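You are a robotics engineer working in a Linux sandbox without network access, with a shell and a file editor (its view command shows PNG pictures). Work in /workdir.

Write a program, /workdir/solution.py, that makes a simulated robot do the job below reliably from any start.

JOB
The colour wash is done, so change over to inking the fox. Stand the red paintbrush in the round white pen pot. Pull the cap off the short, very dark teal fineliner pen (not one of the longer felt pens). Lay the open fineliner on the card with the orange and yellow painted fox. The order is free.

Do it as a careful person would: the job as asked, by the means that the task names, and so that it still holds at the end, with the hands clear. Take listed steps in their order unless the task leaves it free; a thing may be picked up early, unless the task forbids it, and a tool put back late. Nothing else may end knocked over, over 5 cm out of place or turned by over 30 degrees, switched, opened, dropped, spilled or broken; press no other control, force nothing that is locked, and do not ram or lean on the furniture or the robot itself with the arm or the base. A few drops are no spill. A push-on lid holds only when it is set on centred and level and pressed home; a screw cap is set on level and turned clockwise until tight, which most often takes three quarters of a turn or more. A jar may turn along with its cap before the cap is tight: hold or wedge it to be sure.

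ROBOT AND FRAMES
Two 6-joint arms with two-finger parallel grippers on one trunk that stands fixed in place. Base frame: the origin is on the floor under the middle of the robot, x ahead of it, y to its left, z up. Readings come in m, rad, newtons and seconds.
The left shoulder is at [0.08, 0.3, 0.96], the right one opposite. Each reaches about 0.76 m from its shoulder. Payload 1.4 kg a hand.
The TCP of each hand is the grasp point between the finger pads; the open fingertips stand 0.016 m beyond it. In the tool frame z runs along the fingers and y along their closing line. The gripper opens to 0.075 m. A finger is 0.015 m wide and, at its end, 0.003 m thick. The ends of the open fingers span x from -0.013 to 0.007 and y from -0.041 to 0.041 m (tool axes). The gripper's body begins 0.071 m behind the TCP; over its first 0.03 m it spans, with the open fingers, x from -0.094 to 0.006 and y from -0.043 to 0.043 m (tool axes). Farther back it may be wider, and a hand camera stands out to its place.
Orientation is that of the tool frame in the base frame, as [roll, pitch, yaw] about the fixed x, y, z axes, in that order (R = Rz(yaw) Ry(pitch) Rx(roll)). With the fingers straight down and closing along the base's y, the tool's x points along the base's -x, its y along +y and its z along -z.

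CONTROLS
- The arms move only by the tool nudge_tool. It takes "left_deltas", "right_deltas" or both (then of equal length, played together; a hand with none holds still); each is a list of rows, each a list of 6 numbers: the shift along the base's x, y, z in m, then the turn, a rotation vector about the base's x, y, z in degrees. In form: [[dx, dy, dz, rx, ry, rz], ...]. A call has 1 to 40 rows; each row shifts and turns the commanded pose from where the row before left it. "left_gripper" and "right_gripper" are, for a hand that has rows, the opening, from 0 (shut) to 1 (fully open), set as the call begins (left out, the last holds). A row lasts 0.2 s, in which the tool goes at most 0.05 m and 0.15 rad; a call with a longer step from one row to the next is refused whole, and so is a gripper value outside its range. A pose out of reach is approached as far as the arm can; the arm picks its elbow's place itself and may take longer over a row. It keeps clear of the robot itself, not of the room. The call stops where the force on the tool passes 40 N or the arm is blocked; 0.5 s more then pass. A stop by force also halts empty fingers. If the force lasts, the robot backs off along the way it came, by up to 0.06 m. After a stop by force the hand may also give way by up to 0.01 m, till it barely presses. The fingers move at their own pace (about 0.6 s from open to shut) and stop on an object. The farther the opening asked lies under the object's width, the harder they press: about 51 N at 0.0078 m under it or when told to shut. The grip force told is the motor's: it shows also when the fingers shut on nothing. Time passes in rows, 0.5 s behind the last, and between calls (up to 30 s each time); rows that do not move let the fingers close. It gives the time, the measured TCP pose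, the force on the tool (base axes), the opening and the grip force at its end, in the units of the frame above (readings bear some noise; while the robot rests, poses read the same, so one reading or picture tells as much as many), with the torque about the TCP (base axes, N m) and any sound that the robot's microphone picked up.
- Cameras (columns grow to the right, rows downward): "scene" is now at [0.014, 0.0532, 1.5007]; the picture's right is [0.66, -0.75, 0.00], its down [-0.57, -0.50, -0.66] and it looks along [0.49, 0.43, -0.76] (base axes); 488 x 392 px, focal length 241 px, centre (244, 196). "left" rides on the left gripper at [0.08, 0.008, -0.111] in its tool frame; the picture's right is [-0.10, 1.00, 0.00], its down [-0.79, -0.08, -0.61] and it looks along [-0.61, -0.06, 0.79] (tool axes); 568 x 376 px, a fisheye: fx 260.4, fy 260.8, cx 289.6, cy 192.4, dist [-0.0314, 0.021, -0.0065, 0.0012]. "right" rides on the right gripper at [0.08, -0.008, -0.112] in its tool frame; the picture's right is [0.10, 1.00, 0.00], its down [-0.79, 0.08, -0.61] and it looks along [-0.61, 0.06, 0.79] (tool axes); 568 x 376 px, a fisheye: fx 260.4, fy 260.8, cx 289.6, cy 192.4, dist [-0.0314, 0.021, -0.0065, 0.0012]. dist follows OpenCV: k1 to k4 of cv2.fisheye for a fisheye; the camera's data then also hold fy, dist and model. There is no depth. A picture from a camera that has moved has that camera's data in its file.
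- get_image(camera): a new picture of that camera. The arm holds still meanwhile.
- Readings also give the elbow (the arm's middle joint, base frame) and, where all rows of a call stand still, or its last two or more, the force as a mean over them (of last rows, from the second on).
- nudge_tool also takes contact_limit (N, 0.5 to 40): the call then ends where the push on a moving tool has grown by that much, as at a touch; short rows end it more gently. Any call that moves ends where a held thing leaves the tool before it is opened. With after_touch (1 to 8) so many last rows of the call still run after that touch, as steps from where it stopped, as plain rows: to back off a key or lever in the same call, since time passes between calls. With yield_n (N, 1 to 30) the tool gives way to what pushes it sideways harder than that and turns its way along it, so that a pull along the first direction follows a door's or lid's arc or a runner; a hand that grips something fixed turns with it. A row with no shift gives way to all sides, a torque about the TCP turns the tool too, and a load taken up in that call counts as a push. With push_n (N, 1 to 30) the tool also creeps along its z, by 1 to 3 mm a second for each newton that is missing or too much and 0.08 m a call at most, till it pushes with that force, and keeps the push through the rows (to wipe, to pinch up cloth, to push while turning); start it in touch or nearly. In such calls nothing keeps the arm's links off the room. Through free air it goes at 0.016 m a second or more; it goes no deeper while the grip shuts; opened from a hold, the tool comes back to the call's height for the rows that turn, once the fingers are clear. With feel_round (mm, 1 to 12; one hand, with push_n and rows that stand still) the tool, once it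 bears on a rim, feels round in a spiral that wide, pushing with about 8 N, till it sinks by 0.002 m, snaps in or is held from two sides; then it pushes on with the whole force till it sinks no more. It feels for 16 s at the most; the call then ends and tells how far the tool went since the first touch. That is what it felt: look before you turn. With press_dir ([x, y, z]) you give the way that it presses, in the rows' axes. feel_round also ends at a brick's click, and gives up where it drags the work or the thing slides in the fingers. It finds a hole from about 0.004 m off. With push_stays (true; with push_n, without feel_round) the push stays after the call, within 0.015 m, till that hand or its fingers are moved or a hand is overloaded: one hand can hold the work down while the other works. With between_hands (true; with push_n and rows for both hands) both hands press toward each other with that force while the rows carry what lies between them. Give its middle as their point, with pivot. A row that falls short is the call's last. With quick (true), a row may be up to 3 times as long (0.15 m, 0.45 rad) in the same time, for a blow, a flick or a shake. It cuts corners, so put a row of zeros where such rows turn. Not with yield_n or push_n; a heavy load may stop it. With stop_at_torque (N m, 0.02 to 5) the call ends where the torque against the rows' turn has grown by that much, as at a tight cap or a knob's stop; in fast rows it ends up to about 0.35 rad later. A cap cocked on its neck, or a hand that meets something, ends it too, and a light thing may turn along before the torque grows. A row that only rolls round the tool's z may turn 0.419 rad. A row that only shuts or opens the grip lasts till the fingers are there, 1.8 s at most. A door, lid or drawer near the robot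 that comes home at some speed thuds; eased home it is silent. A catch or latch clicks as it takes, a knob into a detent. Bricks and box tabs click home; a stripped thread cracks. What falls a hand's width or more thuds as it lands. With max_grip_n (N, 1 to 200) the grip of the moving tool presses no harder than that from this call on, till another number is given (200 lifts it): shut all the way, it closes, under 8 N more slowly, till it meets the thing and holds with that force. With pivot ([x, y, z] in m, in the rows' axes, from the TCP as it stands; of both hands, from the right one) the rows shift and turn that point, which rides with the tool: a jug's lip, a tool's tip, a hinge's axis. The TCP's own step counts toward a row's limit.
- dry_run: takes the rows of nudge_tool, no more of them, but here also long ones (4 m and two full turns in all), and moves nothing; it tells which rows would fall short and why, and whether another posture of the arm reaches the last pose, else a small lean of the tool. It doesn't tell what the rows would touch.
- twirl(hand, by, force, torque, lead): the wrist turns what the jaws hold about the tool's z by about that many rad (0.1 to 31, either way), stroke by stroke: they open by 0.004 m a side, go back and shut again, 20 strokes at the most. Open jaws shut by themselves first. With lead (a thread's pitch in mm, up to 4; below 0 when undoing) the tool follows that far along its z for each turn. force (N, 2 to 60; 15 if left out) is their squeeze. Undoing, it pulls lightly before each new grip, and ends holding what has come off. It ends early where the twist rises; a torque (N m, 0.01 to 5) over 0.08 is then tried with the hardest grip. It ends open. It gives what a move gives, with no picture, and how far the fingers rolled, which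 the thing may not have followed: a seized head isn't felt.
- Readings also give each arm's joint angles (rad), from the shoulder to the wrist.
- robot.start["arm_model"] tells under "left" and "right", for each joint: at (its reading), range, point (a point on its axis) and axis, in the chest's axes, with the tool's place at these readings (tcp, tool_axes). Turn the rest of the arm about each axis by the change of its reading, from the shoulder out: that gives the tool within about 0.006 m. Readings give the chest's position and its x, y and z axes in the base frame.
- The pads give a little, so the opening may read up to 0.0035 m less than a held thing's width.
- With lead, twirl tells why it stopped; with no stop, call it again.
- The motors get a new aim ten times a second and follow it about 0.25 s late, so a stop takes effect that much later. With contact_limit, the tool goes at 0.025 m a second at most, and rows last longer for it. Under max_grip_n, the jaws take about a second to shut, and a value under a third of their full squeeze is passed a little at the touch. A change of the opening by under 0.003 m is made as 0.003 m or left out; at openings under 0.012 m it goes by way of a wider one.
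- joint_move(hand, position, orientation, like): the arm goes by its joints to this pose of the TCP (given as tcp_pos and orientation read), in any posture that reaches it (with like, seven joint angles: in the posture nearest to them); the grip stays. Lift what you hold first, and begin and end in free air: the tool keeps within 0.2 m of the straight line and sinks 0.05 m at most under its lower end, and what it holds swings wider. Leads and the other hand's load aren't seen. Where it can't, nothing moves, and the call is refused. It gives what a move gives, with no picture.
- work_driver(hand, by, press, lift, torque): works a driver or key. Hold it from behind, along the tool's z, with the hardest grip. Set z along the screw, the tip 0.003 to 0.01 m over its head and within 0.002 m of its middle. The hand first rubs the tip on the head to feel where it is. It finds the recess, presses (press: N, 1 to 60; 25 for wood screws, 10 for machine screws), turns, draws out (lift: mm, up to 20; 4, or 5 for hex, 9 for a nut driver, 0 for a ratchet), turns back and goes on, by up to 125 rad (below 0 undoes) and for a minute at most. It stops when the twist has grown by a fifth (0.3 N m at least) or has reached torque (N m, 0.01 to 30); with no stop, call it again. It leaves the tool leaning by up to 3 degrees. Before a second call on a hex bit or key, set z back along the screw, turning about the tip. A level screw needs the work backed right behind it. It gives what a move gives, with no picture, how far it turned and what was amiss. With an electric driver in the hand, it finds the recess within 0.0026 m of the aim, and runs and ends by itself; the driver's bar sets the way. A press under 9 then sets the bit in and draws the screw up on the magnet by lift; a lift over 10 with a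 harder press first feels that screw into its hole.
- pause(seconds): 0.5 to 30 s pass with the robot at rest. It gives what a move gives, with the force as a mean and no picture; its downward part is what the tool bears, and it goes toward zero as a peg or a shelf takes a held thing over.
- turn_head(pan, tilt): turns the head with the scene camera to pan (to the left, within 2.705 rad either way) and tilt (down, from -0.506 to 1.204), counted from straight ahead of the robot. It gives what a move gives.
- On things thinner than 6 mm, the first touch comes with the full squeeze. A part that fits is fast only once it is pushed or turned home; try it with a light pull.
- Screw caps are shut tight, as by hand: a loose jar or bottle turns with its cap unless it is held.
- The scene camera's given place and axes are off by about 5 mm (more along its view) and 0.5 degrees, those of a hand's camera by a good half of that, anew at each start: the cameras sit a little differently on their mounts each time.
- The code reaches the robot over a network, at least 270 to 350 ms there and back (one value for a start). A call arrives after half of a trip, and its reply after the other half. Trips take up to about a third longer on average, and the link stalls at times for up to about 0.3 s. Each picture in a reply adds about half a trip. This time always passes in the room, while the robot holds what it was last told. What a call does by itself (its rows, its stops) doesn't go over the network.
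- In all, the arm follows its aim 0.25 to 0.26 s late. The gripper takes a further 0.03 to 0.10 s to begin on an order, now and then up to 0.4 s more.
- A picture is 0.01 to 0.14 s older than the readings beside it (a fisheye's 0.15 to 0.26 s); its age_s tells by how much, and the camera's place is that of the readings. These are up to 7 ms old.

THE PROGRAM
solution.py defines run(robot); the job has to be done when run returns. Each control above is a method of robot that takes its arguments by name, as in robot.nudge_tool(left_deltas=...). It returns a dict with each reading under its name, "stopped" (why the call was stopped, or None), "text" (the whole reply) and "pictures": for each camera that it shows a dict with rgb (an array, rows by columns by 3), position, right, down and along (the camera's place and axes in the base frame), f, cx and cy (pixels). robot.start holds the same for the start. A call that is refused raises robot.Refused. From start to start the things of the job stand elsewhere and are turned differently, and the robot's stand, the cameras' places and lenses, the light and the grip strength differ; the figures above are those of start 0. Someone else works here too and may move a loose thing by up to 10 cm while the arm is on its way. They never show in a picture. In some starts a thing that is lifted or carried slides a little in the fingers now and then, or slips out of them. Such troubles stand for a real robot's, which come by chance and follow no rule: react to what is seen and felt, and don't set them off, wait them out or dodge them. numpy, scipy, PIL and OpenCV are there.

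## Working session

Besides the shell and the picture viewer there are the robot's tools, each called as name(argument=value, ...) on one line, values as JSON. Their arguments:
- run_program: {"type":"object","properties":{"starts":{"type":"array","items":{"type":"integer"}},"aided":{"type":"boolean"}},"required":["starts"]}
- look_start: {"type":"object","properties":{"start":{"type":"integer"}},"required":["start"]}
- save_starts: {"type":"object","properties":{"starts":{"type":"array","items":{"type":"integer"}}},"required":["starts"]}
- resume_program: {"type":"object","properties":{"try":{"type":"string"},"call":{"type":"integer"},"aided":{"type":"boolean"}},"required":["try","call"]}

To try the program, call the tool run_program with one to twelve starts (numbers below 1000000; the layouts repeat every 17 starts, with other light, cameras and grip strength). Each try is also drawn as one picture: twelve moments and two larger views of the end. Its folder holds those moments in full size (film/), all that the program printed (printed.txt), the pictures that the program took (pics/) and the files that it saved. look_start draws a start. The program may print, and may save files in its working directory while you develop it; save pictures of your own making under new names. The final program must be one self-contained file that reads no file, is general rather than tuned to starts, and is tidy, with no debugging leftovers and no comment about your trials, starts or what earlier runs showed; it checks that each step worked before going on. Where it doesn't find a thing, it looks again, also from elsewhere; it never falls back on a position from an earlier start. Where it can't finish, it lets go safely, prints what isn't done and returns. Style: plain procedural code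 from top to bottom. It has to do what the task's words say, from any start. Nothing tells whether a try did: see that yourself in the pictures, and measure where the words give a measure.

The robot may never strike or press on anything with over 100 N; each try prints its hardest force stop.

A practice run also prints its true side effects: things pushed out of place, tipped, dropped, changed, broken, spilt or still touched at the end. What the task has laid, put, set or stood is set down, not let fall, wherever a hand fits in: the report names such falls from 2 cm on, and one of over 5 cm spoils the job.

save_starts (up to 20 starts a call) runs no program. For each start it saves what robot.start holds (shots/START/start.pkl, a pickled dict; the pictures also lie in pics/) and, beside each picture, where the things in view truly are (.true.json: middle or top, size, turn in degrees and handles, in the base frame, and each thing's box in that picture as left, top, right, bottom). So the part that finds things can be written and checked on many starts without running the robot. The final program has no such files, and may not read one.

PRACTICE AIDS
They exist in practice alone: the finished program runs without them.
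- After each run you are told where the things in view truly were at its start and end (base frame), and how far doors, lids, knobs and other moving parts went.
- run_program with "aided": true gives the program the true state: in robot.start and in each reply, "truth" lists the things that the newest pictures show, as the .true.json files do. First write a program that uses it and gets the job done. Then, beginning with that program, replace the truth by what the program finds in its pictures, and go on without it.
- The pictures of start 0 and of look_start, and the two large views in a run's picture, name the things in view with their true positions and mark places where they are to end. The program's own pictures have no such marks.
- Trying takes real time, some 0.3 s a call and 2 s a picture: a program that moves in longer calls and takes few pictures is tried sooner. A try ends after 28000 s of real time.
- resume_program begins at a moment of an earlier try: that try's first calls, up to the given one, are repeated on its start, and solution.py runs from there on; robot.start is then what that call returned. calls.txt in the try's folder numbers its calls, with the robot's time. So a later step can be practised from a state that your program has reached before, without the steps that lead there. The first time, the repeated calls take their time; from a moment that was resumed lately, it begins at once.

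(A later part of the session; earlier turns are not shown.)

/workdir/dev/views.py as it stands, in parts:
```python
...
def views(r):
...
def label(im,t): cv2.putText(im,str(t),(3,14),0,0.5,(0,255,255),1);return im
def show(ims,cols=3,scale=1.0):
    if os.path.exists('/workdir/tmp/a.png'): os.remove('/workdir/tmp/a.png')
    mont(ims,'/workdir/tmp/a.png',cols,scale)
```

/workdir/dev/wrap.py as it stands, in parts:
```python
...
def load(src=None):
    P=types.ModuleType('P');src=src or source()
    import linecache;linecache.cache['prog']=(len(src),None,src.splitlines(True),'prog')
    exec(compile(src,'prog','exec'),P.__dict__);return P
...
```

run_program(starts=[2040,2041,2042,2043,2044,2045,2046,2047,2048,2049,2050,2051])

```text
start 2040: the program ran to its end; ended at 251 s after 117 calls; force stops 0; side effects: none; picture: runs/021_start2040/film.png
truly, at the start (base frame, m): red paintbrush middle [0.479, 0.097, 0.764], turned -45.0 degrees; pen pot middle [0.425, 0.274, 0.809], turned -20.0 degrees; fineliner middle [0.342, 0.37, 0.765], turned -45.0 degrees; painted fox card middle [0.608, 0.495, 0.76], turned -47.0 degrees; fineliner cap middle [0.306, 0.336, 0.765], turned -45.0 degrees; clear ruler middle [0.429, 0.578, 0.761], turned -15.0 degrees; dark red pen cap middle [0.44, 0.599, 0.764], turned -101.0 degrees; dark red felt pen middle [0.509, 0.585, 0.764], turned -101.0 degrees; pencil middle [0.255, 0.58, 0.764], turned -42.0 degrees; scarlet felt pen middle [0.46, 0.634, 0.764], turned -112.0 degrees; orange felt pen middle [0.571, 0.605, 0.764], turned 73.0 degrees; salmon pen cap middle [0.448, 0.65, 0.764], turned -100.0 degrees; salmon felt pen middle [0.517, 0.637, 0.764], turned -100.0 degrees; scarlet pen cap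 middle [0.395, 0.66, 0.764], turned -112.0 degrees; orange pen cap middle [0.638, 0.585, 0.764], turned 73.0 degrees; blank card middle [0.767, 0.202, 0.76], turned -48.0 degrees
truly, at the end (base frame, m): red paintbrush middle [0.44, 0.285, 0.841], turned -55.0 degrees; pen pot middle [0.425, 0.274, 0.809], turned -20.0 degrees; fineliner middle [0.606, 0.489, 0.766], turned -36.0 degrees; painted fox card middle [0.607, 0.495, 0.76], turned -47.0 degrees; pencil middle [0.255, 0.58, 0.764], turned -42.0 degrees; pencil sketch card middle [0.291, 0.684, 0.76], turned -41.0 degrees; clear ruler middle [0.429, 0.578, 0.761], turned -15.0 degrees; scarlet pen cap middle [0.395, 0.66, 0.764], turned -112.0 degrees; dark red pen cap middle [0.44, 0.599, 0.764], turned -101.0 degrees; salmon pen cap middle [0.448, 0.65, 0.764], turned -100.0 degrees; scarlet felt pen middle [0.46, 0.634, 0.764], turned -112.0 degrees; dark red felt pen middle [0.509, 0.585, 0.764], turned -101.0 degrees
truly, parts that move: spray button slides from 0 (shut) to 5 (open) mm: -0 at the start, -0 to -0 on the way, -0 at the end
Done: pulling the cap off the fineliner.
Done: laying the open fineliner on the fox card.
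Done: standing the paintbrush in the pen pot.

start 2041: the program ran to its end; ended at 269 s after 127 calls; force stops 0; side effects: none; picture: runs/021_start2041/film.png
truly, at the start (base frame, m): red paintbrush middle [0.55, -0.185, 0.764], turned -45.0 degrees; pen pot middle [0.486, -0.103, 0.809], turned 130.0 degrees; fineliner middle [0.413, 0.088, 0.765], turned -45.0 degrees; painted fox card middle [0.679, 0.212, 0.76], turned -47.0 degrees; pencil middle [0.325, 0.297, 0.764], turned -42.0 degrees; scarlet pen cap middle [0.466, 0.377, 0.764], turned -112.0 degrees; clear ruler middle [0.5, 0.295, 0.761], turned -15.0 degrees; dark red pen cap middle [0.511, 0.316, 0.764], turned -101.0 degrees; pencil sketch card middle [0.362, 0.402, 0.76], turned -41.0 degrees; salmon pen cap middle [0.519, 0.367, 0.764], turned -100.0 degrees; scarlet felt pen middle [0.531, 0.351, 0.764], turned -112.0 degrees; dark red felt pen middle [0.579, 0.302, 0.764], turned -101.0 degrees; salmon felt pen middle [0.588, 0.355, 0.764], turned -100.0 degrees; orange felt pen middle [0.642, 0.323, 0.764], turned 73.0 degrees; fineliner cap middle [0.377, 0.054, 0.765], turned -45.0 degrees; plum felt pen middle [0.617, 0.452, 0.766], turned 173.0 degrees
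truly, at the end (base frame, m): red paintbrush middle [0.492, -0.085, 0.84], turned -36.0 degrees; pen pot middle [0.487, -0.103, 0.809], turned 130.0 degrees; fineliner middle [0.687, 0.21, 0.766], turned -90.0 degrees; painted fox card middle [0.681, 0.212, 0.76], turned -47.0 degrees; fan rotor middle [0.384, 0.603, 0.875], turned to 0.0 degrees (shut 0.0, open 360.0); pencil sketch card middle [0.362, 0.402, 0.76], turned -41.0 degrees; pencil middle [0.325, 0.297, 0.764], turned -42.0 degrees; card drying fan middle [0.399, 0.618, 0.846], turned -45.0 degrees
truly, parts that move: fan rotor turns from 0 (shut) to 360 (open) degrees: 0 at the start, 0 to 0 on the way, 0 at the end; fan switch slides from 0 (shut) to 12 (open) mm: 0 at the start, 0 to 0 on the way, 0 at the end; spray button slides from 0 (shut) to 5 (open) mm: -0 at the start, -0 to -0 on the way, -0 at the end
Done: pulling the cap off the fineliner.
Done: laying the open fineliner on the fox card.
Done: standing the paintbrush in the pen pot.

start 2042: the program ran to its end; ended at 253 s after 116 calls; force stops 0; side effects: none; picture: runs/021_start2042/film.png
truly, at the start (base frame, m): red paintbrush middle [0.308, -0.17, 0.764], turned -90.0 degrees; pen pot middle [0.473, -0.134, 0.809], turned 105.0 degrees; fineliner middle [0.404, 0.12, 0.765], turned -90.0 degrees; painted fox card middle [0.68, 0.02, 0.76], turned -92.0 degrees; pencil middle [0.49, 0.33, 0.764], turned -87.0 degrees; fineliner cap middle [0.355, 0.121, 0.765], turned -90.0 degrees; blank card middle [0.585, -0.3, 0.76], turned -93.0 degrees; pencil sketch card middle [0.59, 0.378, 0.76], turned -86.0 degrees; clear ruler middle [0.612, 0.205, 0.761], turned -60.0 degrees; scarlet pen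 cap middle [0.646, 0.287, 0.764], turned -157.0 degrees; dark red pen cap middle [0.635, 0.212, 0.764], turned -146.0 degrees; salmon pen cap middle [0.677, 0.243, 0.764], turned -145.0 degrees; scarlet felt pen middle [0.673, 0.223, 0.764], turned -157.0 degrees; orange paint pan middle [0.715, -0.292, 0.766], turned -90.0 degrees; yellow paint pan middle [0.715, -0.33, 0.766], turned -50.0 degrees; dark red felt pen middle [0.673, 0.154, 0.764], turned -146.0 degrees
truly, at the end (base frame, m): red paintbrush middle [0.492, -0.13, 0.84], turned -15.0 degrees; pen pot middle [0.473, -0.134, 0.809], turned 105.0 degrees; fineliner middle [0.664, 0.024, 0.765], turned -63.0 degrees; painted fox card middle [0.68, 0.02, 0.76], turned -92.0 degrees; pencil middle [0.49, 0.33, 0.764], turned -87.0 degrees
truly, parts that move: spray button slides from 0 (shut) to 5 (open) mm: -0 at the start, -0 to -0 on the way, -0 at the end
Done: pulling the cap off the fineliner.
Done: laying the open fineliner on the fox card.
Done: standing the paintbrush in the pen pot.

start 2043: the program ran to its end; ended at 267 s after 120 calls; force stops 0; side effects: none; picture: runs/021_start2043/film.png
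truly, at the start (base frame, m): red paintbrush middle [0.258, -0.22, 0.764], turned -90.0 degrees; pen pot middle [0.333, -0.066, 0.809], turned -160.0 degrees; fineliner middle [0.354, 0.07, 0.765], turned -90.0 degrees; painted fox card middle [0.63, -0.03, 0.76], turned -92.0 degrees; pencil middle [0.44, 0.28, 0.764], turned -87.0 degrees; blank card middle [0.535, -0.35, 0.76], turned -93.0 degrees; pencil sketch card middle [0.54, 0.328, 0.76], turned -86.0 degrees; scarlet pen cap middle [0.596, 0.237, 0.764], turned -157.0 degrees; clear ruler middle [0.562, 0.155, 0.761], turned -60.0 degrees; dark red pen cap middle [0.585, 0.162, 0.764], turned -146.0 degrees; fineliner cap middle [0.305, 0.071, 0.765], turned -90.0 degrees; salmon pen cap middle [0.627, 0.193, 0.764], turned -145.0 degrees; scarlet felt pen middle [0.623, 0.173, 0.764], turned -157.0 degrees; orange paint pan middle [0.665, -0.342, 0.766], turned -90.0 degrees; yellow paint pan middle [0.665, -0.38, 0.766], turned -50.0 degrees; red paint pan middle [0.665, -0.418, 0.766], turned -10.0 degrees
truly, at the end (base frame, m): red paintbrush middle [0.29, -0.095, 0.84], turned -70.0 degrees; pen pot middle [0.293, -0.113, 0.809], turned -157.0 degrees; fineliner middle [0.636, -0.025, 0.766], turned -103.0 degrees; painted fox card middle [0.63, -0.031, 0.76], turned -92.0 degrees; pencil middle [0.44, 0.28, 0.764], turned -87.0 degrees; paper ball middle [0.48, -0.68, 0.775], turned -70.0 degrees
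truly, parts that move: spray button slides from 0 (shut) to 5 (open) mm: -0 at the start, -0 to -0 on the way, -0 at the end
Done: pulling the cap off the fineliner.
Done: laying the open fineliner on the fox card.
Done: standing the paintbrush in the pen pot.

start 2044: the program ran to its end; ended at 270 s after 122 calls; force stops 0; side effects: none; picture: runs/021_start2044/film.png
truly, at the start (base frame, m): red paintbrush middle [0.258, -0.07, 0.764], turned -90.0 degrees; pen pot middle [0.324, 0.149, 0.809], turned 158.0 degrees; fineliner middle [0.354, 0.22, 0.765], turned -90.0 degrees; painted fox card middle [0.63, 0.12, 0.76], turned -92.0 degrees; fineliner cap middle [0.305, 0.221, 0.765], turned -90.0 degrees; pencil middle [0.44, 0.43, 0.764], turned -87.0 degrees; clear ruler middle [0.562, 0.305, 0.761], turned -60.0 degrees; blank card middle [0.535, -0.2, 0.76], turned -93.0 degrees; dark red pen cap middle [0.585, 0.312, 0.764], turned -146.0 degrees; scarlet pen cap middle [0.596, 0.387, 0.764], turned -157.0 degrees; pencil sketch card middle [0.54, 0.478, 0.76], turned -86.0 degrees; scarlet felt pen middle [0.623, 0.323, 0.764], turned -157.0 degrees; salmon pen cap middle [0.627, 0.343, 0.764], turned -145.0 degrees; dark red felt pen middle [0.623, 0.254, 0.764], turned -146.0 degrees; paper ball middle [0.48, -0.53, 0.775], turned -70.0 degrees; red paint pan middle [0.665, -0.268, 0.766], turned -10.0 degrees
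truly, at the end (base frame, m): red paintbrush middle [0.332, 0.166, 0.84], turned -66.0 degrees; pen pot middle [0.324, 0.149, 0.809], turned 158.0 degrees; fineliner middle [0.622, 0.124, 0.765], turned 150.0 degrees; painted fox card middle [0.629, 0.121, 0.76], turned -92.0 degrees; pencil middle [0.44, 0.43, 0.764], turned -87.0 degrees; paper ball middle [0.48, -0.53, 0.775], turned -70.0 degrees; pencil sketch card middle [0.54, 0.478, 0.76], turned -86.0 degrees
truly, parts that move: spray button slides from 0 (shut) to 5 (open) mm: -0 at the start, -0 to -0 on the way, -0 at the end
Done: pulling the cap off the fineliner.
Done: laying the open fineliner on the fox card.
Done: standing the paintbrush in the pen pot.

start 2045: the program ran to its end; ended at 330 s after 146 calls; force stops 0; side effects: none; picture: runs/021_start2045/film.png
truly, at the start (base frame, m): red paintbrush middle [0.308, -0.27, 0.764], turned -90.0 degrees; pen pot middle [0.338, -0.185, 0.809], turned 29.0 degrees; fineliner middle [0.404, 0.02, 0.765], turned -90.0 degrees; painted fox card middle [0.68, -0.08, 0.76], turned -92.0 degrees; pencil middle [0.49, 0.23, 0.764], turned -87.0 degrees; pencil sketch card middle [0.59, 0.278, 0.76], turned -86.0 degrees; blank card middle [0.585, -0.4, 0.76], turned -93.0 degrees; scarlet pen cap middle [0.646, 0.187, 0.764], turned -157.0 degrees; fineliner cap middle [0.355, 0.021, 0.765], turned -90.0 degrees; clear ruler middle [0.612, 0.105, 0.761], turned -60.0 degrees; dark red pen cap middle [0.635, 0.112, 0.764], turned -146.0 degrees; salmon pen cap middle [0.677, 0.143, 0.764], turned -145.0 degrees; orange paint pan middle [0.715, -0.392, 0.766], turned -90.0 degrees; scarlet felt pen middle [0.673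, 0.123, 0.764], turned -157.0 degrees; fan switch middle [0.734, 0.387, 0.788], slid to 0.0 (shut 0.0, open 0.012); yellow paint pan middle [0.715, -0.43, 0.766], turned -50.0 degrees
truly, at the end (base frame, m): red paintbrush middle [0.356, -0.188, 0.841], turned -112.0 degrees; pen pot middle [0.338, -0.185, 0.809], turned 29.0 degrees; fineliner middle [0.671, -0.077, 0.766], turned -120.0 degrees; painted fox card middle [0.68, -0.08, 0.76], turned -92.0 degrees
truly, parts that move: fan switch slides from 0 (shut) to 12 (open) mm: 0 at the start, 0 to 0 on the way, 0 at the end; fan rotor turns from 0 (shut) to 360 (open) degrees: 0 at the start, 0 to 0 on the way, 0 at the end; spray button slides from 0 (shut) to 5 (open) mm: -0 at the start, -0 to -0 on the way, -0 at the end
A step has failed: the cap has left the fingers.
Done: pulling the cap off the fineliner.
Done: laying the open fineliner on the fox card.
Done: standing the paintbrush in the pen pot.

start 2046: the program ran to its end; ended at 260 s after 120 calls; force stops 0; side effects: none; picture: runs/021_start2046/film.png
truly, at the start (base frame, m): red paintbrush middle [0.308, -0.27, 0.764], turned -90.0 degrees; pen pot middle [0.342, -0.118, 0.809], turned -5.0 degrees; fineliner middle [0.404, 0.02, 0.765], turned -90.0 degrees; painted fox card middle [0.68, -0.08, 0.76], turned -92.0 degrees; pencil middle [0.49, 0.23, 0.764], turned -87.0 degrees; pencil sketch card middle [0.59, 0.278, 0.76], turned -86.0 degrees; blank card middle [0.585, -0.4, 0.76], turned -93.0 degrees; scarlet pen cap middle [0.646, 0.187, 0.764], turned -157.0 degrees; fineliner cap middle [0.355, 0.021, 0.765], turned -90.0 degrees; clear ruler middle [0.612, 0.105, 0.761], turned -60.0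 degrees; dark red pen cap middle [0.635, 0.112, 0.764], turned -146.0 degrees; salmon pen cap middle [0.677, 0.143, 0.764], turned -145.0 degrees; orange paint pan middle [0.715, -0.392, 0.766], turned -90.0 degrees; scarlet felt pen middle [0.673, 0.123, 0.764], turned -157.0 degrees; fan switch middle [0.734, 0.387, 0.788], slid to 0.0 (shut 0.0, open 0.012); yellow paint pan middle [0.715, -0.43, 0.766], turned -50.0 degrees
truly, at the end (base frame, m): red paintbrush middle [0.359, -0.126, 0.841], turned 3.0 degrees; pen pot middle [0.342, -0.118, 0.809], turned -5.0 degrees; fineliner middle [0.672, -0.087, 0.766], turned -112.0 degrees; painted fox card middle [0.68, -0.08, 0.76], turned -92.0 degrees
truly, parts that move: fan switch slides from 0 (shut) to 12 (open) mm: 0 at the start, 0 to 0 on the way, 0 at the end; fan rotor turns from 0 (shut) to 360 (open) degrees: 0 at the start, 0 to 0 on the way, 0 at the end; spray button slides from 0 (shut) to 5 (open) mm: -0 at the start, -0 to -0 on the way, -0 at the end
Done: pulling the cap off the fineliner.
Done: laying the open fineliner on the fox card.
Done: standing the paintbrush in the pen pot.

start 2047: the program ran to its end; ended at 258 s after 120 calls; force stops 0; side effects: none; picture: runs/021_start2047/film.png
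truly, at the start (base frame, m): red paintbrush middle [0.308, -0.17, 0.764], turned -90.0 degrees; pen pot middle [0.355, 0.045, 0.809], turned 100.0 degrees; fineliner middle [0.404, 0.12, 0.765], turned -90.0 degrees; painted fox card middle [0.68, 0.02, 0.76], turned -92.0 degrees; pencil middle [0.49, 0.33, 0.764], turned -87.0 degrees; fineliner cap middle [0.355, 0.121, 0.765], turned -90.0 degrees; blank card middle [0.585, -0.3, 0.76], turned -93.0 degrees; pencil sketch card middle [0.59, 0.378, 0.76], turned -86.0 degrees; clear ruler middle [0.612, 0.205, 0.761], turned -60.0 degrees; scarlet pen cap middle [0.646, 0.287, 0.764], turned -157.0 degrees; dark red pen cap middle [0.635, 0.212, 0.764], turned -146.0 degrees; salmon pen cap middle [0.677, 0.243, 0.764], turned -145.0 degrees; scarlet felt pen middle [0.673, 0.223, 0.764], turned -157.0 degrees; orange paint pan middle [0.715, -0.292, 0.766], turned -90.0 degrees; yellow paint pan middle [0.715, -0.33, 0.766], turned -50.0 degrees; dark red felt pen middle [0.673, 0.154, 0.764], turned -146.0 degrees
truly, at the end (base frame, m): red paintbrush middle [0.368, 0.059, 0.841], turned 7.0 degrees; pen pot middle [0.355, 0.045, 0.809], turned 100.0 degrees; fineliner middle [0.664, 0.019, 0.766], turned 139.0 degrees; painted fox card middle [0.679, 0.021, 0.76], turned -92.0 degrees; pencil middle [0.49, 0.33, 0.764], turned -87.0 degrees
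truly, parts that move: spray button slides from 0 (shut) to 5 (open) mm: -0 at the start, -0 to -0 on the way, -0 at the end
Done: pulling the cap off the fineliner.
Done: laying the open fineliner on the fox card.
Done: standing the paintbrush in the pen pot.

start 2048: the program ran to its end; ended at 265 s after 123 calls; force stops 0; side effects: none; picture: runs/021_start2048/film.png
truly, at the start (base frame, m): red paintbrush middle [0.308, -0.17, 0.764], turned -90.0 degrees; pen pot middle [0.41, -0.022, 0.809], turned 8.0 degrees; fineliner middle [0.404, 0.12, 0.765], turned -90.0 degrees; painted fox card middle [0.68, 0.02, 0.76], turned -92.0 degrees; pencil middle [0.49, 0.33, 0.764], turned -87.0 degrees; fineliner cap middle [0.355, 0.121, 0.765], turned -90.0 degrees; blank card middle [0.585, -0.3, 0.76], turned -93.0 degrees; pencil sketch card middle [0.59, 0.378, 0.76], turned -86.0 degrees; clear ruler middle [0.612, 0.205, 0.761], turned -60.0 degrees; scarlet pen cap middle [0.646, 0.287, 0.764], turned -157.0 degrees; dark red pen cap middle [0.635, 0.212, 0.764], turned -146.0 degrees; salmon pen cap middle [0.677, 0.243, 0.764], turned -145.0 degrees; scarlet felt pen middle [0.673, 0.223, 0.764], turned -157.0 degrees; orange paint pan middle [0.715, -0.292, 0.766], turned -90.0 degrees; yellow paint pan middle [0.715, -0.33, 0.766], turned -50.0 degrees; dark red felt pen middle [0.673, 0.154, 0.764], turned -146.0 degrees
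truly, at the end (base frame, m): red paintbrush middle [0.426, -0.011, 0.84], turned 22.0 degrees; pen pot middle [0.41, -0.022, 0.809], turned 8.0 degrees; fineliner middle [0.668, 0.009, 0.765], turned -62.0 degrees; painted fox card middle [0.68, 0.021, 0.76], turned -92.0 degrees; pencil middle [0.49, 0.33, 0.764], turned -87.0 degrees
truly, parts that move: spray button slides from 0 (shut) to 5 (open) mm: -0 at the start, -0 to -0 on the way, -0 at the end
Done: pulling the cap off the fineliner.
Done: laying the open fineliner on the fox card.
Done: standing the paintbrush in the pen pot.

start 2049: the program ran to its end; ended at 268 s after 121 calls; force stops 0; side effects: none; picture: runs/021_start2049/film.png
truly, at the start (base frame, m): red paintbrush middle [0.479, -0.185, 0.764], turned -45.0 degrees; pen pot middle [0.424, -0.049, 0.809], turned 17.0 degrees; fineliner middle [0.342, 0.088, 0.765], turned -45.0 degrees; painted fox card middle [0.608, 0.212, 0.76], turned -47.0 degrees; clear ruler middle [0.429, 0.295, 0.761], turned -15.0 degrees; dark red pen cap middle [0.44, 0.316, 0.764], turned -101.0 degrees; scarlet pen cap middle [0.395, 0.377, 0.764], turned -112.0 degrees; salmon pen cap middle [0.448, 0.367, 0.764], turned -100.0 degrees; scarlet felt pen middle [0.46, 0.351, 0.764], turned -112.0 degrees; dark red felt pen middle [0.509, 0.302, 0.764], turned -101.0 degrees; salmon felt pen middle [0.517, 0.355, 0.764], turned -100.0 degrees; pencil middle [0.255, 0.297, 0.764], turned -42.0 degrees; pencil sketch card middle [0.291, 0.402, 0.76], turned -41.0 degrees; orange felt pen middle [0.571, 0.323, 0.764], turned 73.0 degrees; plum felt pen middle [0.547, 0.452, 0.766], turned 173.0 degrees; violet felt pen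 middle [0.557, 0.451, 0.766], turned 173.0 degrees
truly, at the end (base frame, m): red paintbrush middle [0.443, -0.05, 0.84], turned -3.0 degrees; pen pot middle [0.424, -0.049, 0.809], turned 17.0 degrees; fineliner middle [0.612, 0.215, 0.765], turned 171.0 degrees; painted fox card middle [0.606, 0.213, 0.76], turned -47.0 degrees; fan rotor middle [0.313, 0.603, 0.875], turned to 0.0 degrees (shut 0.0, open 360.0); pencil sketch card middle [0.291, 0.402, 0.76], turned -41.0 degrees; card drying fan middle [0.329, 0.618, 0.846], turned -45.0 degrees; pencil middle [0.255, 0.297, 0.764], turned -42.0 degrees; clear ruler middle [0.429, 0.295, 0.761], turned -15.0 degrees; scarlet felt pen middle [0.46, 0.351, 0.764], turned -112.0 degrees; desk lamp middle [0.364, 0.789, 0.988], turned -33.0 degrees
truly, parts that move: fan switch slides from 0 (shut) to 12 (open) mm: 0 at the start, 0 to 0 on the way, 0 at the end; fan rotor turns from 0 (shut) to 360 (open) degrees: 0 at the start, 0 to 0 on the way, 0 at the end; spray button slides from 0 (shut) to 5 (open) mm: -0 at the start, -0 to -0 on the way, -0 at the end
Done: pulling the cap off the fineliner.
Done: laying the open fineliner on the fox card.
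Done: standing the paintbrush in the pen pot.

start 2050: the program ran to its end; ended at 263 s after 121 calls; force stops 0; side effects: none; picture: runs/021_start2050/film.png
truly, at the start (base frame, m): red paintbrush middle [0.308, -0.17, 0.764], turned -90.0 degrees; pen pot middle [0.41, -0.039, 0.809], turned -16.0 degrees; fineliner middle [0.404, 0.12, 0.765], turned -90.0 degrees; painted fox card middle [0.68, 0.02, 0.76], turned -92.0 degrees; pencil middle [0.49, 0.33, 0.764], turned -87.0 degrees; fineliner cap middle [0.355, 0.121, 0.765], turned -90.0 degrees; blank card middle [0.585, -0.3, 0.76], turned -93.0 degrees; pencil sketch card middle [0.59, 0.378, 0.76], turned -86.0 degrees; clear ruler middle [0.612, 0.205, 0.761], turned -60.0 degrees; scarlet pen cap middle [0.646, 0.287, 0.764], turned -157.0 degrees; dark red pen cap middle [0.635, 0.212, 0.764], turned -146.0 degrees; salmon pen cap middle [0.677, 0.243, 0.764], turned -145.0 degrees; scarlet felt pen middle [0.673, 0.223, 0.764], turned -157.0 degrees; orange paint pan middle [0.715, -0.292, 0.766], turned -90.0 degrees; yellow paint pan middle [0.715, -0.33, 0.766], turned -50.0 degrees; dark red felt pen middle [0.673, 0.154, 0.764], turned -146.0 degrees
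truly, at the end (base frame, m): red paintbrush middle [0.424, -0.025, 0.84], turned -92.0 degrees; pen pot middle [0.41, -0.039, 0.809], turned -16.0 degrees; fineliner middle [0.666, 0.014, 0.765], turned -62.0 degrees; painted fox card middle [0.68, 0.021, 0.76], turned -92.0 degrees; pencil middle [0.49, 0.33, 0.764], turned -87.0 degrees
truly, parts that move: spray button slides from 0 (shut) to 5 (open) mm: -0 at the start, -0 to -0 on the way, -0 at the end
Done: pulling the cap off the fineliner.
Done: laying the open fineliner on the fox card.
Done: standing the paintbrush in the pen pot.

start 2051: the program ran to its end; ended at 259 s after 119 calls; force stops 0; side effects: none; picture: runs/021_start2051/film.png
truly, at the start (base frame, m): red paintbrush middle [0.258, -0.27, 0.764], turned -90.0 degrees; pen pot middle [0.336, -0.108, 0.809], turned -128.0 degrees; fineliner middle [0.354, 0.02, 0.765], turned -90.0 degrees; painted fox card middle [0.63, -0.08, 0.76], turned -92.0 degrees; pencil middle [0.44, 0.23, 0.764], turned -87.0 degrees; pencil sketch card middle [0.54, 0.278, 0.76], turned -86.0 degrees; blank card middle [0.535, -0.4, 0.76], turned -93.0 degrees; scarlet pen cap middle [0.596, 0.187, 0.764], turned -157.0 degrees; clear ruler middle [0.562, 0.105, 0.761], turned -60.0 degrees; dark red pen cap middle [0.585, 0.112, 0.764], turned -146.0 degrees; salmon pen cap middle [0.627, 0.143, 0.764], turned -145.0 degrees; orange paint pan middle [0.665, -0.392, 0.766], turned -90.0 degrees; fan switch middle [0.684, 0.387, 0.788], slid to 0.0 (shut 0.0, open 0.012); fan rotor middle [0.698, 0.405, 0.875], turned to 0.0 degrees (shut 0.0, open 360.0); scarlet felt pen middle [0.623, 0.123, 0.764], turned -157.0 degrees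; yellow paint pan middle [0.665, -0.43, 0.766], turned -50.0 degrees
truly, at the end (base frame, m): red paintbrush middle [0.354, -0.099, 0.841], turned -165.0 degrees; pen pot middle [0.336, -0.108, 0.809], turned -128.0 degrees; fineliner middle [0.641, -0.076, 0.766], turned -72.0 degrees; painted fox card middle [0.636, -0.078, 0.76], turned -92.0 degrees; pencil middle [0.44, 0.23, 0.764], turned -87.0 degrees; blank card middle [0.535, -0.4, 0.76], turned -93.0 degrees
truly, parts that move: fan switch slides from 0 (shut) to 12 (open) mm: 0 at the start, 0 to 0 on the way, 0 at the end; fan rotor turns from 0 (shut) to 360 (open) degrees: 0 at the start, 0 to 0 on the way, 0 at the end; spray button slides from 0 (shut) to 5 (open) mm: -0 at the start, -0 to -0 on the way, -0 at the end
Done: pulling the cap off the fineliner.
Done: laying the open fineliner on the fox card.
Done: standing the paintbrush in the pen pot.
```

```bash
cd /workdir/runs/021_start2045; ls; ls pics | tr '\n' ' '; cat printed.txt; sed -n 28,90p calls.txt | cut -c1-210
```

```text
calls.txt
film
film.png
pics
printed.txt
solution.py
000_left.json 000_left.png 000_right.json 000_right.png 000_scene.json 000_scene.png 005_left.json 005_left.png 009_right.json 009_right.png 010_scene.json 010_scene.png 011_scene.json 011_scene.png 012_scene.json 012_scene.png 015_left.json 015_left.png 018_scene.json 018_scene.png 021_right.json 021_right.png 022_scene.json 022_scene.png 024_right.json 024_right.png 027_right.json 027_right.png 036_right.json 036_right.png 038_right.json 038_right.png 041_right.json 041_right.png 042_left.json 042_left.png 046_right.json 046_right.png 047_left.json 047_left.png 061_right.json 061_right.png 066_scene.json 066_scene.png 068_right.json 068_right.png 069_scene.json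 069_scene.png 071_right.json 071_right.png 083_scene.json 083_scene.png 085_right.json 085_right.png 090_left.json 090_left.png 092_scene.json 092_scene.png 094_right.json 094_right.png 095_scene.json 095_scene.png 097_right.json 097_right.png 099_right.json 099_right.png 111_right.json 111_right.png 112_scene.json 112_scene.png 115_right.json 115_right.png 126_scene.json 126_scene.png 127_scene.json 127_scene.png 129_right.json 129_right.png 131_scene.json 131_scene.png 133_right.json 133_right.png 134_scene.json 134_scene.png 136_right.json 136_right.png 138_right.json 138_right.png 148_right.json 148_right.png 151_left.json 151_left.png 152_scene.json 152_scene.png 153_left.json 153_left.png 155_scene.json 155_scene.png 156_left.json 156_left.png 159_scene.json 159_scene.png 160_left.json 160_left.png 169_scene.json 169_scene.png 171_right.json 171_right.png 173_scene.json 173_scene.png A step has failed: the cap has left the fingers.
Done: pulling the cap off the fineliner.
Done: laying the open fineliner on the fox card.
Done: standing the paintbrush in the pen pot.
28 63.3 s get_image
29 66.9 s nudge_tool
30 67.4 s get_image
31 73.4 s nudge_tool
32 73.8 s get_image
33 74.8 s get_image
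34 78.1 s nudge_tool
35 79.4 s nudge_tool
36 79.8 s get_image
37 80.7 s get_image
38 83.4 s nudge_tool
39 84.7 s nudge_tool
40 86.2 s nudge_tool
41 87.5 s nudge_tool
42 88.9 s nudge_tool
43 90.2 s nudge_tool
44 92.1 s nudge_tool
45 94.0 s nudge_tool
46 95.9 s nudge_tool
47 97.8 s nudge_tool
48 98.3 s get_image
49 102.1 s nudge_tool
50 107.9 s nudge_tool
51 108.3 s get_image
52 112.2 s nudge_tool
53 112.7 s get_image
54 113.6 s get_image
55 116.2 s nudge_tool
56 116.6 s get_image
57 119.0 s nudge_tool
58 120.7 s nudge_tool
59 122.2 s nudge_tool
60 124.1 s nudge_tool
61 125.8 s nudge_tool
62 128.0 s nudge_tool
63 130.7 s nudge_tool
64 139.7 s nudge_tool
65 140.1 s get_image
66 147.4 s nudge_tool
67 147.8 s get_image
68 155.2 s nudge_tool
69 161.9 s nudge_tool
70 162.3 s get_image
71 169.9 s nudge_tool
72 170.3 s get_image
73 177.4 s nudge_tool
74 177.8 s get_image
75 179.0 s get_image
76 181.5 s nudge_tool
77 181.9 s get_image
78 184.7 s nudge_tool
79 185.1 s get_image
80 186.8 s nudge_tool
81 188.7 s nudge_tool
82 190.1 s nudge_tool
83 191.7 s nudge_tool
84 193.2 s nudge_tool
85 195.1 s nudge_tool
86 196.8 s nudge_tool
87 199.7 s nudge_tool
88 202.9 s nudge_tool
89 203.4 s get_image
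90 204.4 s get_image
```

View /workdir/runs/021_start2045/film.png

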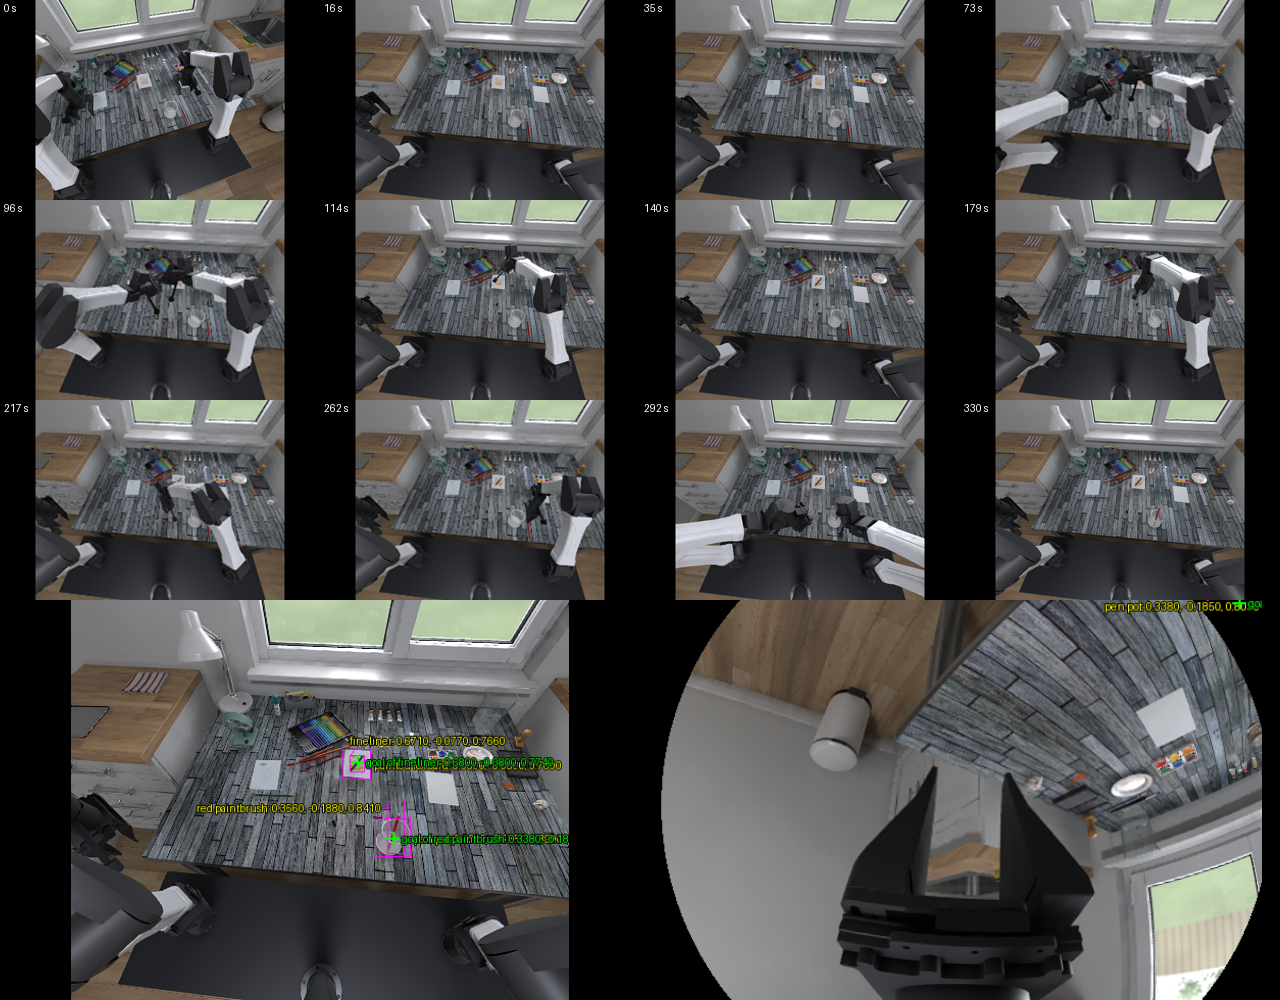

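```bash
cd /workdir/runs/021_start2045/pics; python3 - <<'E'
from PIL import Image
names=['042_left','047_left','061_right','090_left','097_right','111_right']
W=Image.new('RGB',(568*3,376*2))
for i,n in enumerate(names): W.paste(Image.open(n+'.png'),((i%3)*568,(i//3)*376))
W.save('/workdir/tmp/a.png')
Image.open('061_right.png').resize((568*3,376*3),Image.LANCZOS).point(lambda v:int(255*(v/255)**0.6)).save('/workdir/tmp/b.png')
E
```

```text
(no output)
```

View /workdir/tmp/a.png

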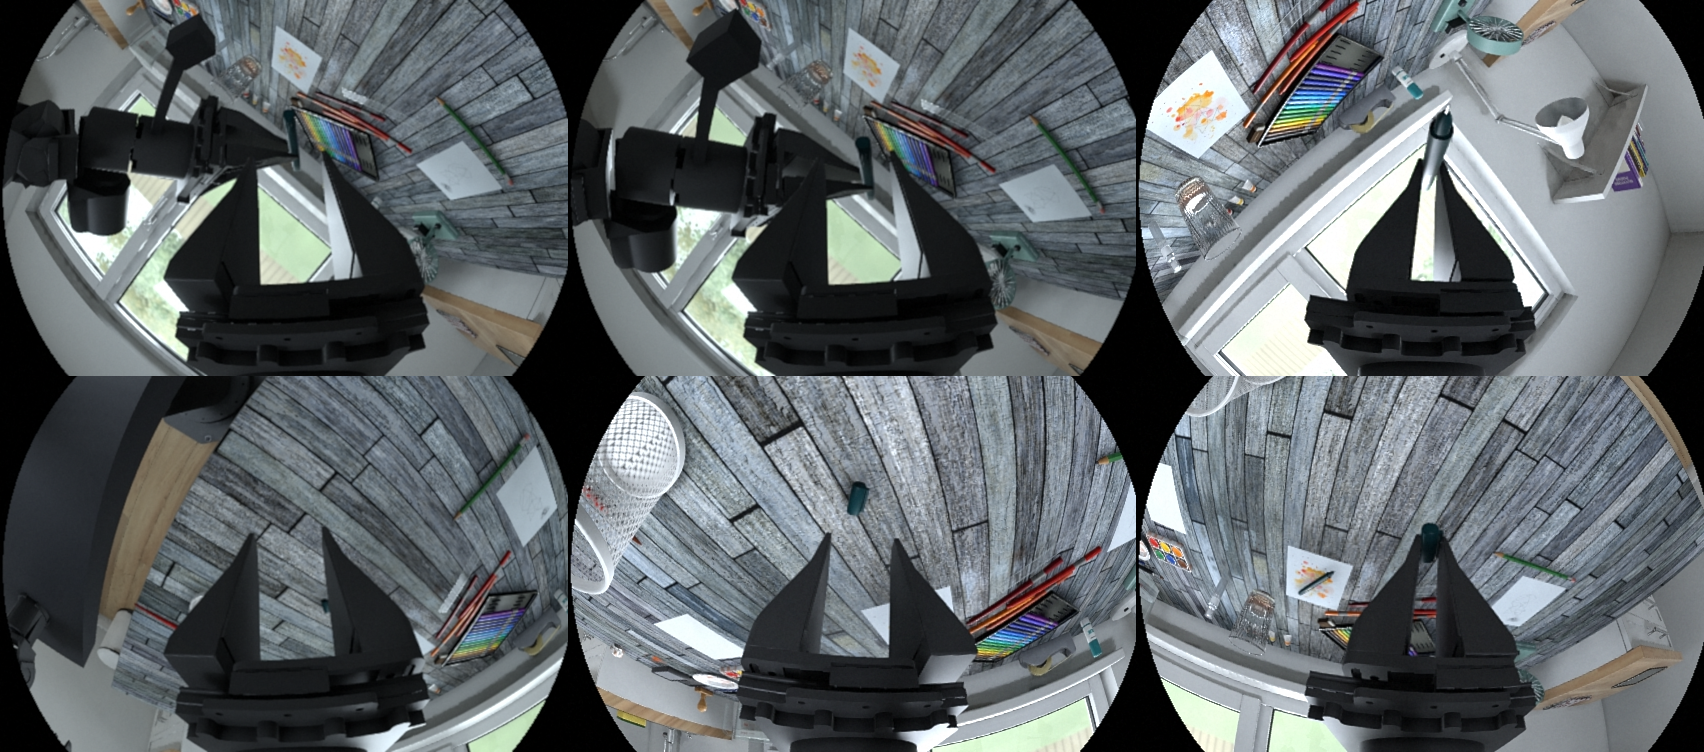

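```bash
cd /workdir; cp solution.py dev/good021.py; cat > solution.py <<'E'
def run(robot):
    print(robot.start["text"][-900:])
    robot.get_image(camera="left")
    for _ in range(3):
        r = robot.pause(seconds=1)
        print(r["t"], r["left_grip_width"], r["right_grip_width"], r["left_finger_force"])
    robot.get_image(camera="left")
E
cd dev; for s in 182 184 187 191 192; do grep -A14 "TAKE_CAP\|PULL_CAP" ../runs/020_start$s/dbg.txt >/dev/null; python3 - <<E
import pickle
L=pickle.load(open('/workdir/runs/020_start$s/log.pkl','rb'))
idx=[i for i,(n,kw,r) in enumerate(L) if n=='nudge_tool' and 'left_deltas' in kw and 'right_deltas' in kw]
print($s,[(round(L[i][2]['t'],1),L[i][2]['left_grip_width'],L[i][2]['right_grip_width']) for i in range(idx[0]-2,idx[-1]+1)])
E
done
```

```text
182 [(78.6, 0.0085, 0.0361), (80.4, 0.0085, 0.009), (82.3, 0.0085, 0.009), (84.1, 0.0085, 0.009), (85.9, 0.0085, 0.009), (87.7, 0.0085, 0.009)]
184 [(77.5, 0.0084, 0.0361), (79.6, 0.0084, 0.0087), (81.5, 0.0084, 0.0087), (83.4, 0.0084, 0.0087), (85.2, 0.0084, 0.0087)]
187 [(74.2, 0.0086, 0.0358), (76.0, 0.0086, 0.009), (77.9, 0.0086, 0.009), (79.7, 0.0086, 0.009), (81.5, 0.0086, 0.0086)]
191 [(73.2, 0.0087, 0.0361), (75.2, 0.0087, 0.0087), (77.1, 0.0087, 0.0087), (78.9, 0.0087, 0.0087), (80.7, 0.0087, 0.0087), (82.5, 0.0087, 0.0087)]
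192 [(78.7, 0.036, 0.0085), (80.5, 0.0088, 0.0085), (82.3, 0.0088, 0.0085), (84.1, 0.0088, 0.0085), (85.9, 0.0088, 0.0085)]
```

resume_program(try="021_start2045", call=47)

```text
start 2045: the program ran to its end; ended at 105 s after 5 calls; force stops 0; side effects: fineliner is still touched; fineliner/cap is still touched; picture: runs/022_start2045/film.png
truly, at the start (base frame, m): red paintbrush middle [0.308, -0.27, 0.764], turned -90.0 degrees; pen pot middle [0.338, -0.185, 0.809], turned 29.0 degrees; fineliner middle [0.404, 0.02, 0.765], turned -90.0 degrees; painted fox card middle [0.68, -0.08, 0.76], turned -92.0 degrees; pencil middle [0.49, 0.23, 0.764], turned -87.0 degrees; pencil sketch card middle [0.59, 0.278, 0.76], turned -86.0 degrees; blank card middle [0.585, -0.4, 0.76], turned -93.0 degrees; scarlet pen cap middle [0.646, 0.187, 0.764], turned -157.0 degrees; fineliner cap middle [0.355, 0.021, 0.765], turned -90.0 degrees; clear ruler middle [0.612, 0.105, 0.761], turned -60.0 degrees; dark red pen cap middle [0.635, 0.112, 0.764], turned -146.0 degrees; salmon pen cap middle [0.677, 0.143, 0.764], turned -145.0 degrees; orange paint pan middle [0.715, -0.392, 0.766], turned -90.0 degrees; scarlet felt pen middle [0.673, 0.123, 0.764], turned -157.0 degrees; fan switch middle [0.734, 0.387, 0.788], slid to 0.0 (shut 0.0, open 0.012); yellow paint pan middle [0.715, -0.43, 0.766], turned -50.0 degrees
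truly, at the end (base frame, m): red paintbrush middle [0.308, -0.27, 0.764], turned -90.0 degrees; pen pot middle [0.338, -0.185, 0.809], turned 29.0 degrees; fineliner middle [0.544, 0.04, 0.98], turned -71.0 degrees; painted fox card middle [0.68, -0.08, 0.76], turned -92.0 degrees; fineliner cap middle [0.382, 0.025, 0.917], turned -95.0 degrees; clear ruler middle [0.612, 0.105, 0.761], turned -60.0 degrees; dark red pen cap middle [0.635, 0.112, 0.764], turned -146.0 degrees; dark red felt pen middle [0.673, 0.054, 0.764], turned -146.0 degrees; scarlet felt pen middle [0.673, 0.123, 0.764], turned -157.0 degrees; salmon pen cap middle [0.677, 0.143, 0.764], turned -145.0 degrees; pencil middle [0.49, 0.23, 0.764], turned -87.0 degrees; salmon felt pen middle [0.716, 0.085, 0.764], turned -145.0 degrees; orange felt pen middle [0.732, 0.024, 0.764], turned 28.0 degrees; scarlet pen cap middle [0.646, 0.187, 0.764], turned -157.0 degrees; orange pen cap middle [0.765, -0.038, 0.764], turned 28.0 degrees; pencil sketch card middle [0.59, 0.278, 0.76], turned -86.0 degrees
truly, parts that move: fan switch slides from 0 (shut) to 12 (open) mm: 0 at the start, 0 to 0 on the way, 0 at the end; fan rotor turns from 0 (shut) to 360 (open) degrees: 0 at the start, 0 to 0 on the way, 0 at the end; spray button slides from 0 (shut) to 5 (open) mm: -0 at the start, -0 to -0 on the way, -0 at the end
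t: 97.8
left_tcp_pos: [0.3625, 0.016, 0.9419]
left_orientation: [-2.28, 0.299, -2.593]
left_contact_force: [-0.1, -1.0, -0.2]
left_torque: [-0.01, -0.08, 0.02]
left_grip_width: 0.0087
left_finger_force: 50.2
left_joint angles: [0.609, -0.002, 0.0, 2.307, -0.054, 1.44, 1.08]
left_elbow: [0.0759, 0.2889, 1.224]
right_tcp_pos: [0.5618, 0.0264, 0.9728]
right_orientation: [2.147, 0.609, 2.677]
right_contact_force: [-6.0, -3.2, -1.3]
right_torque: [-0.02, 0.1, -0.01]
right_grip_width: 0.0086
right_finger_force: 50.0
right_joint angles: [0.457, 0.59, 0.0, 1.515, -0.054, 1.309, 0.742]
right_elbow: [0.21, -0.2261, 1.1792]
left joints allow a turn about the tool's z of: [3.316, -0.873]
right joints allow a turn about the tool's z of: [1.222, -2.793]
chest position: [-0.0001, -0.0001, 0.9601]
chest axes: [[1.0, 0.0, 0.0], [0.0, 1.0, 0.0], [0.0, 0.0, 1.0]]
head pan, tilt: [0.098, 1.002]
heard: pop
100.5 0.0087 0.0086 50.0
102.4 0.0087 0.0086 49.9
104.4 0.0087 0.0086 50.0
```

```bash
cd /workdir; cp dev/good021.py solution.py; ls runs/022_start2045/pics; python3 - <<'E'
from PIL import Image
import glob,pickle
fs=sorted(glob.glob('/workdir/runs/022_start2045/pics/*left.png'))[-1:]
import re
for s in (182,184,187,191,192,193,186):
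    t=open(f'/workdir/runs/020_start{s}/dbg.txt').read()
    t=t[t.index('PUT_ON_DESK'):]
    m=re.search(r'look (left|right) +-> +#(\d+)',t)
    print(s,m.groups())
E
cat dev/pics.py; cat dev/views.py
```

```text
062_left.json
062_left.png
067_left.json
067_left.png
import sys
from views import *
d=rd(sys.argv[1]);ims=[]
for n in sys.argv[2:]:
    for f in sorted(glob.glob(f'{d}/pics/{int(n):03d}_*.png')):
        im=cv2.imread(f);im=(255*(im/255.)**0.7).astype(np.uint8);ims.append(label(im,os.path.basename(f)))
show(ims,3,0.9)
"""replays a run and caches its views + snapshots"""
import sys,os,pickle,copy;sys.path.insert(0,'/workdir/dev')
import wrap,numpy as np,cv2,glob
from mont import mont
def rd(r): return r if '/' in r else sorted(glob.glob('/workdir/runs/'+r.replace('_','*_start')))[-1]
def views(r):
    d=rd(r);f=d+'/views.pkl'
    if not os.path.exists(f):
        V={}
        def hook(P,rec,name,job,a,r):
            if name=='look': V[r['n']]=wrap.snap(job,r,rec)
        P,job=wrap.replay(d,hook);pickle.dump((V,{k:job[k] for k in('grain','mapped','room')}),open(f,'wb'))
    V,M=pickle.load(open(f,'rb'))
    for v in V.values(): v['job'].update(M);v['job'].setdefault('bias',{'left':np.zeros(6),'right':np.zeros(6)});v['job']['sightings']={'left':[],'right':[]}
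    return V
def layered(P,v): v=dict(v);P.add_layers(v['job'],v);return v
def bgr(v,g=0.7): return np.ascontiguousarray((255*(v['rgb'][...,::-1]/255.)**g).astype(np.uint8))
def grey(l): return cv2.cvtColor(np.clip(l*255,0,255).astype(np.uint8),cv2.COLOR_GRAY2BGR)
def draw(P,im,v,name,pose,col=(0,255,255)):
    if name in P.LENGTH:
        for k,p in enumerate(P.project(v,P.transform(pose,np.array([[0,0,0],[-P.LENGTH[name],0,0.]])))): cv2.circle(im,tuple(int(round(x)) for x in p),5-2*k,col,1)
    else:
        for p in P.project(v,P.transform(pose,P.template(name,9)[0][2])): cv2.circle(im,tuple(int(round(x)) for x in p),1,col,1)
def label(im,t): cv2.putText(im,str(t),(3,14),0,0.5,(0,255,255),1);return im
def show(ims,cols=3,scale=1.0):
    if os.path.exists('/workdir/tmp/a.png'): os.remove('/workdir/tmp/a.png')
    mont(ims,'/workdir/tmp/a.png',cols,scale)Traceback (most recent call last):
  File "<stdin>", line 9, in <module>
AttributeError: 'NoneType' object has no attribute 'groups'
```

```bash
cd /workdir/dev; python3 - <<'E'
from views import *
import re
ims=[]
def crop(rgb,t):
    im=(255*(rgb/255.)**0.5).astype(np.uint8)[120:220,240:340]
    ims.append(label(cv2.resize(im,None,fx=4,fy=4,interpolation=cv2.INTER_CUBIC),t))
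crop(cv2.imread('/workdir/runs/022_start2045/pics/062_left.png'),'2045')
for s in (182,184,186,187,191,192,193):
    L=pickle.load(open(f'/workdir/runs/020_start{s}/log.pkl','rb'))
    V=views(f'020_{s}')
    for n,v in V.items():
        h=v['job']['held'].get(v['camera'])
        if h and h[0]=='cap':
            crop(np.ascontiguousarray(v['rgb'][...,::-1]),f"{s} {v['camera']}");break
show(ims,4,1)
E
```

```text
(no output)
```

View /workdir/tmp/a.png

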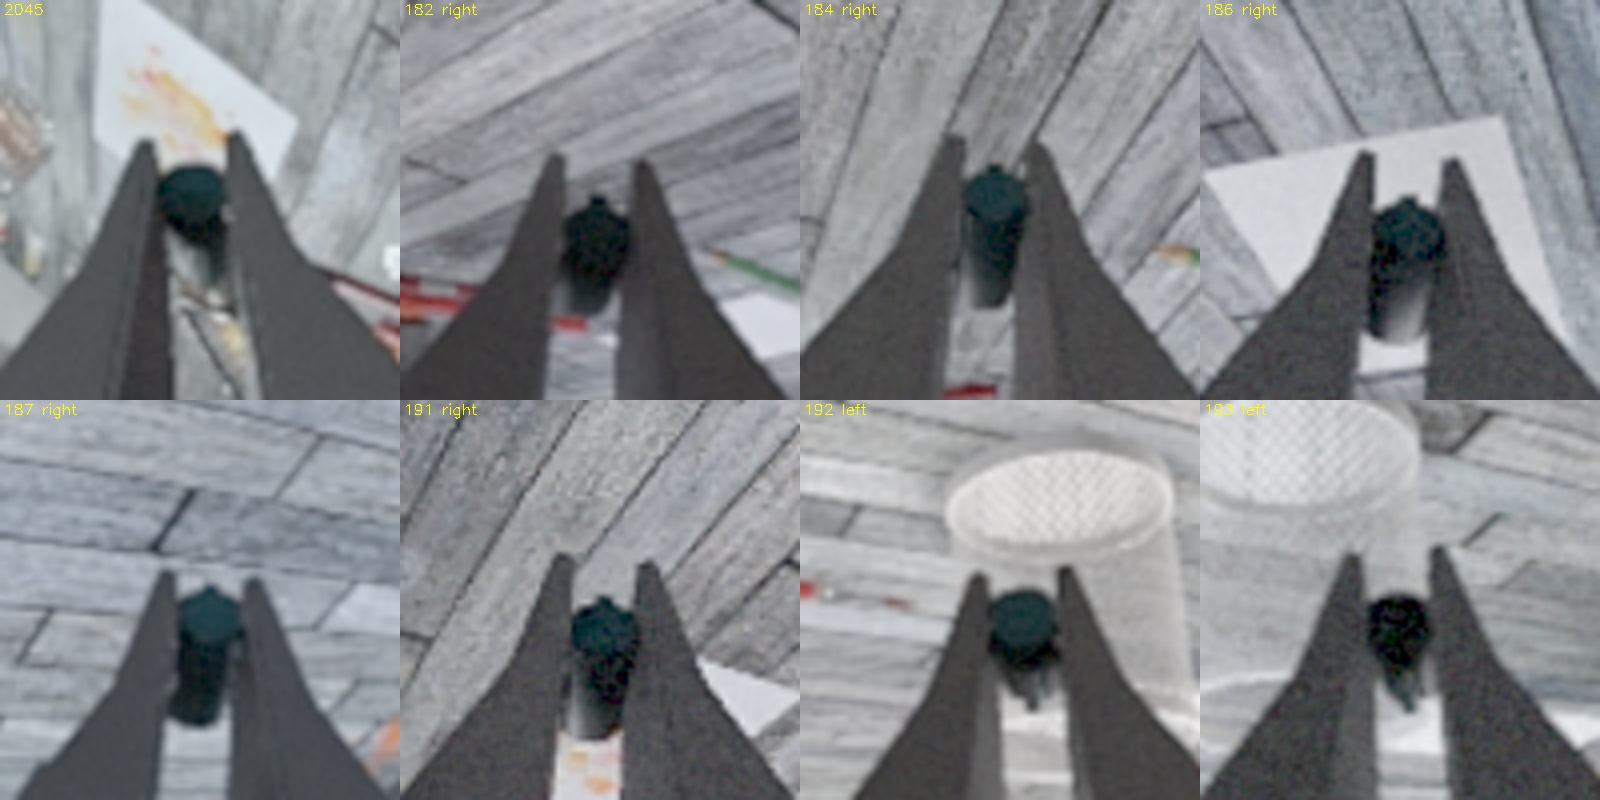

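```bash
cd /workdir; cat > solution.py <<'E'
def run(robot):
    print(robot.start["stopped"])
    print(robot.start["text"][:900])
    robot.get_image(camera="left")
E
```

```text
(no output)
```

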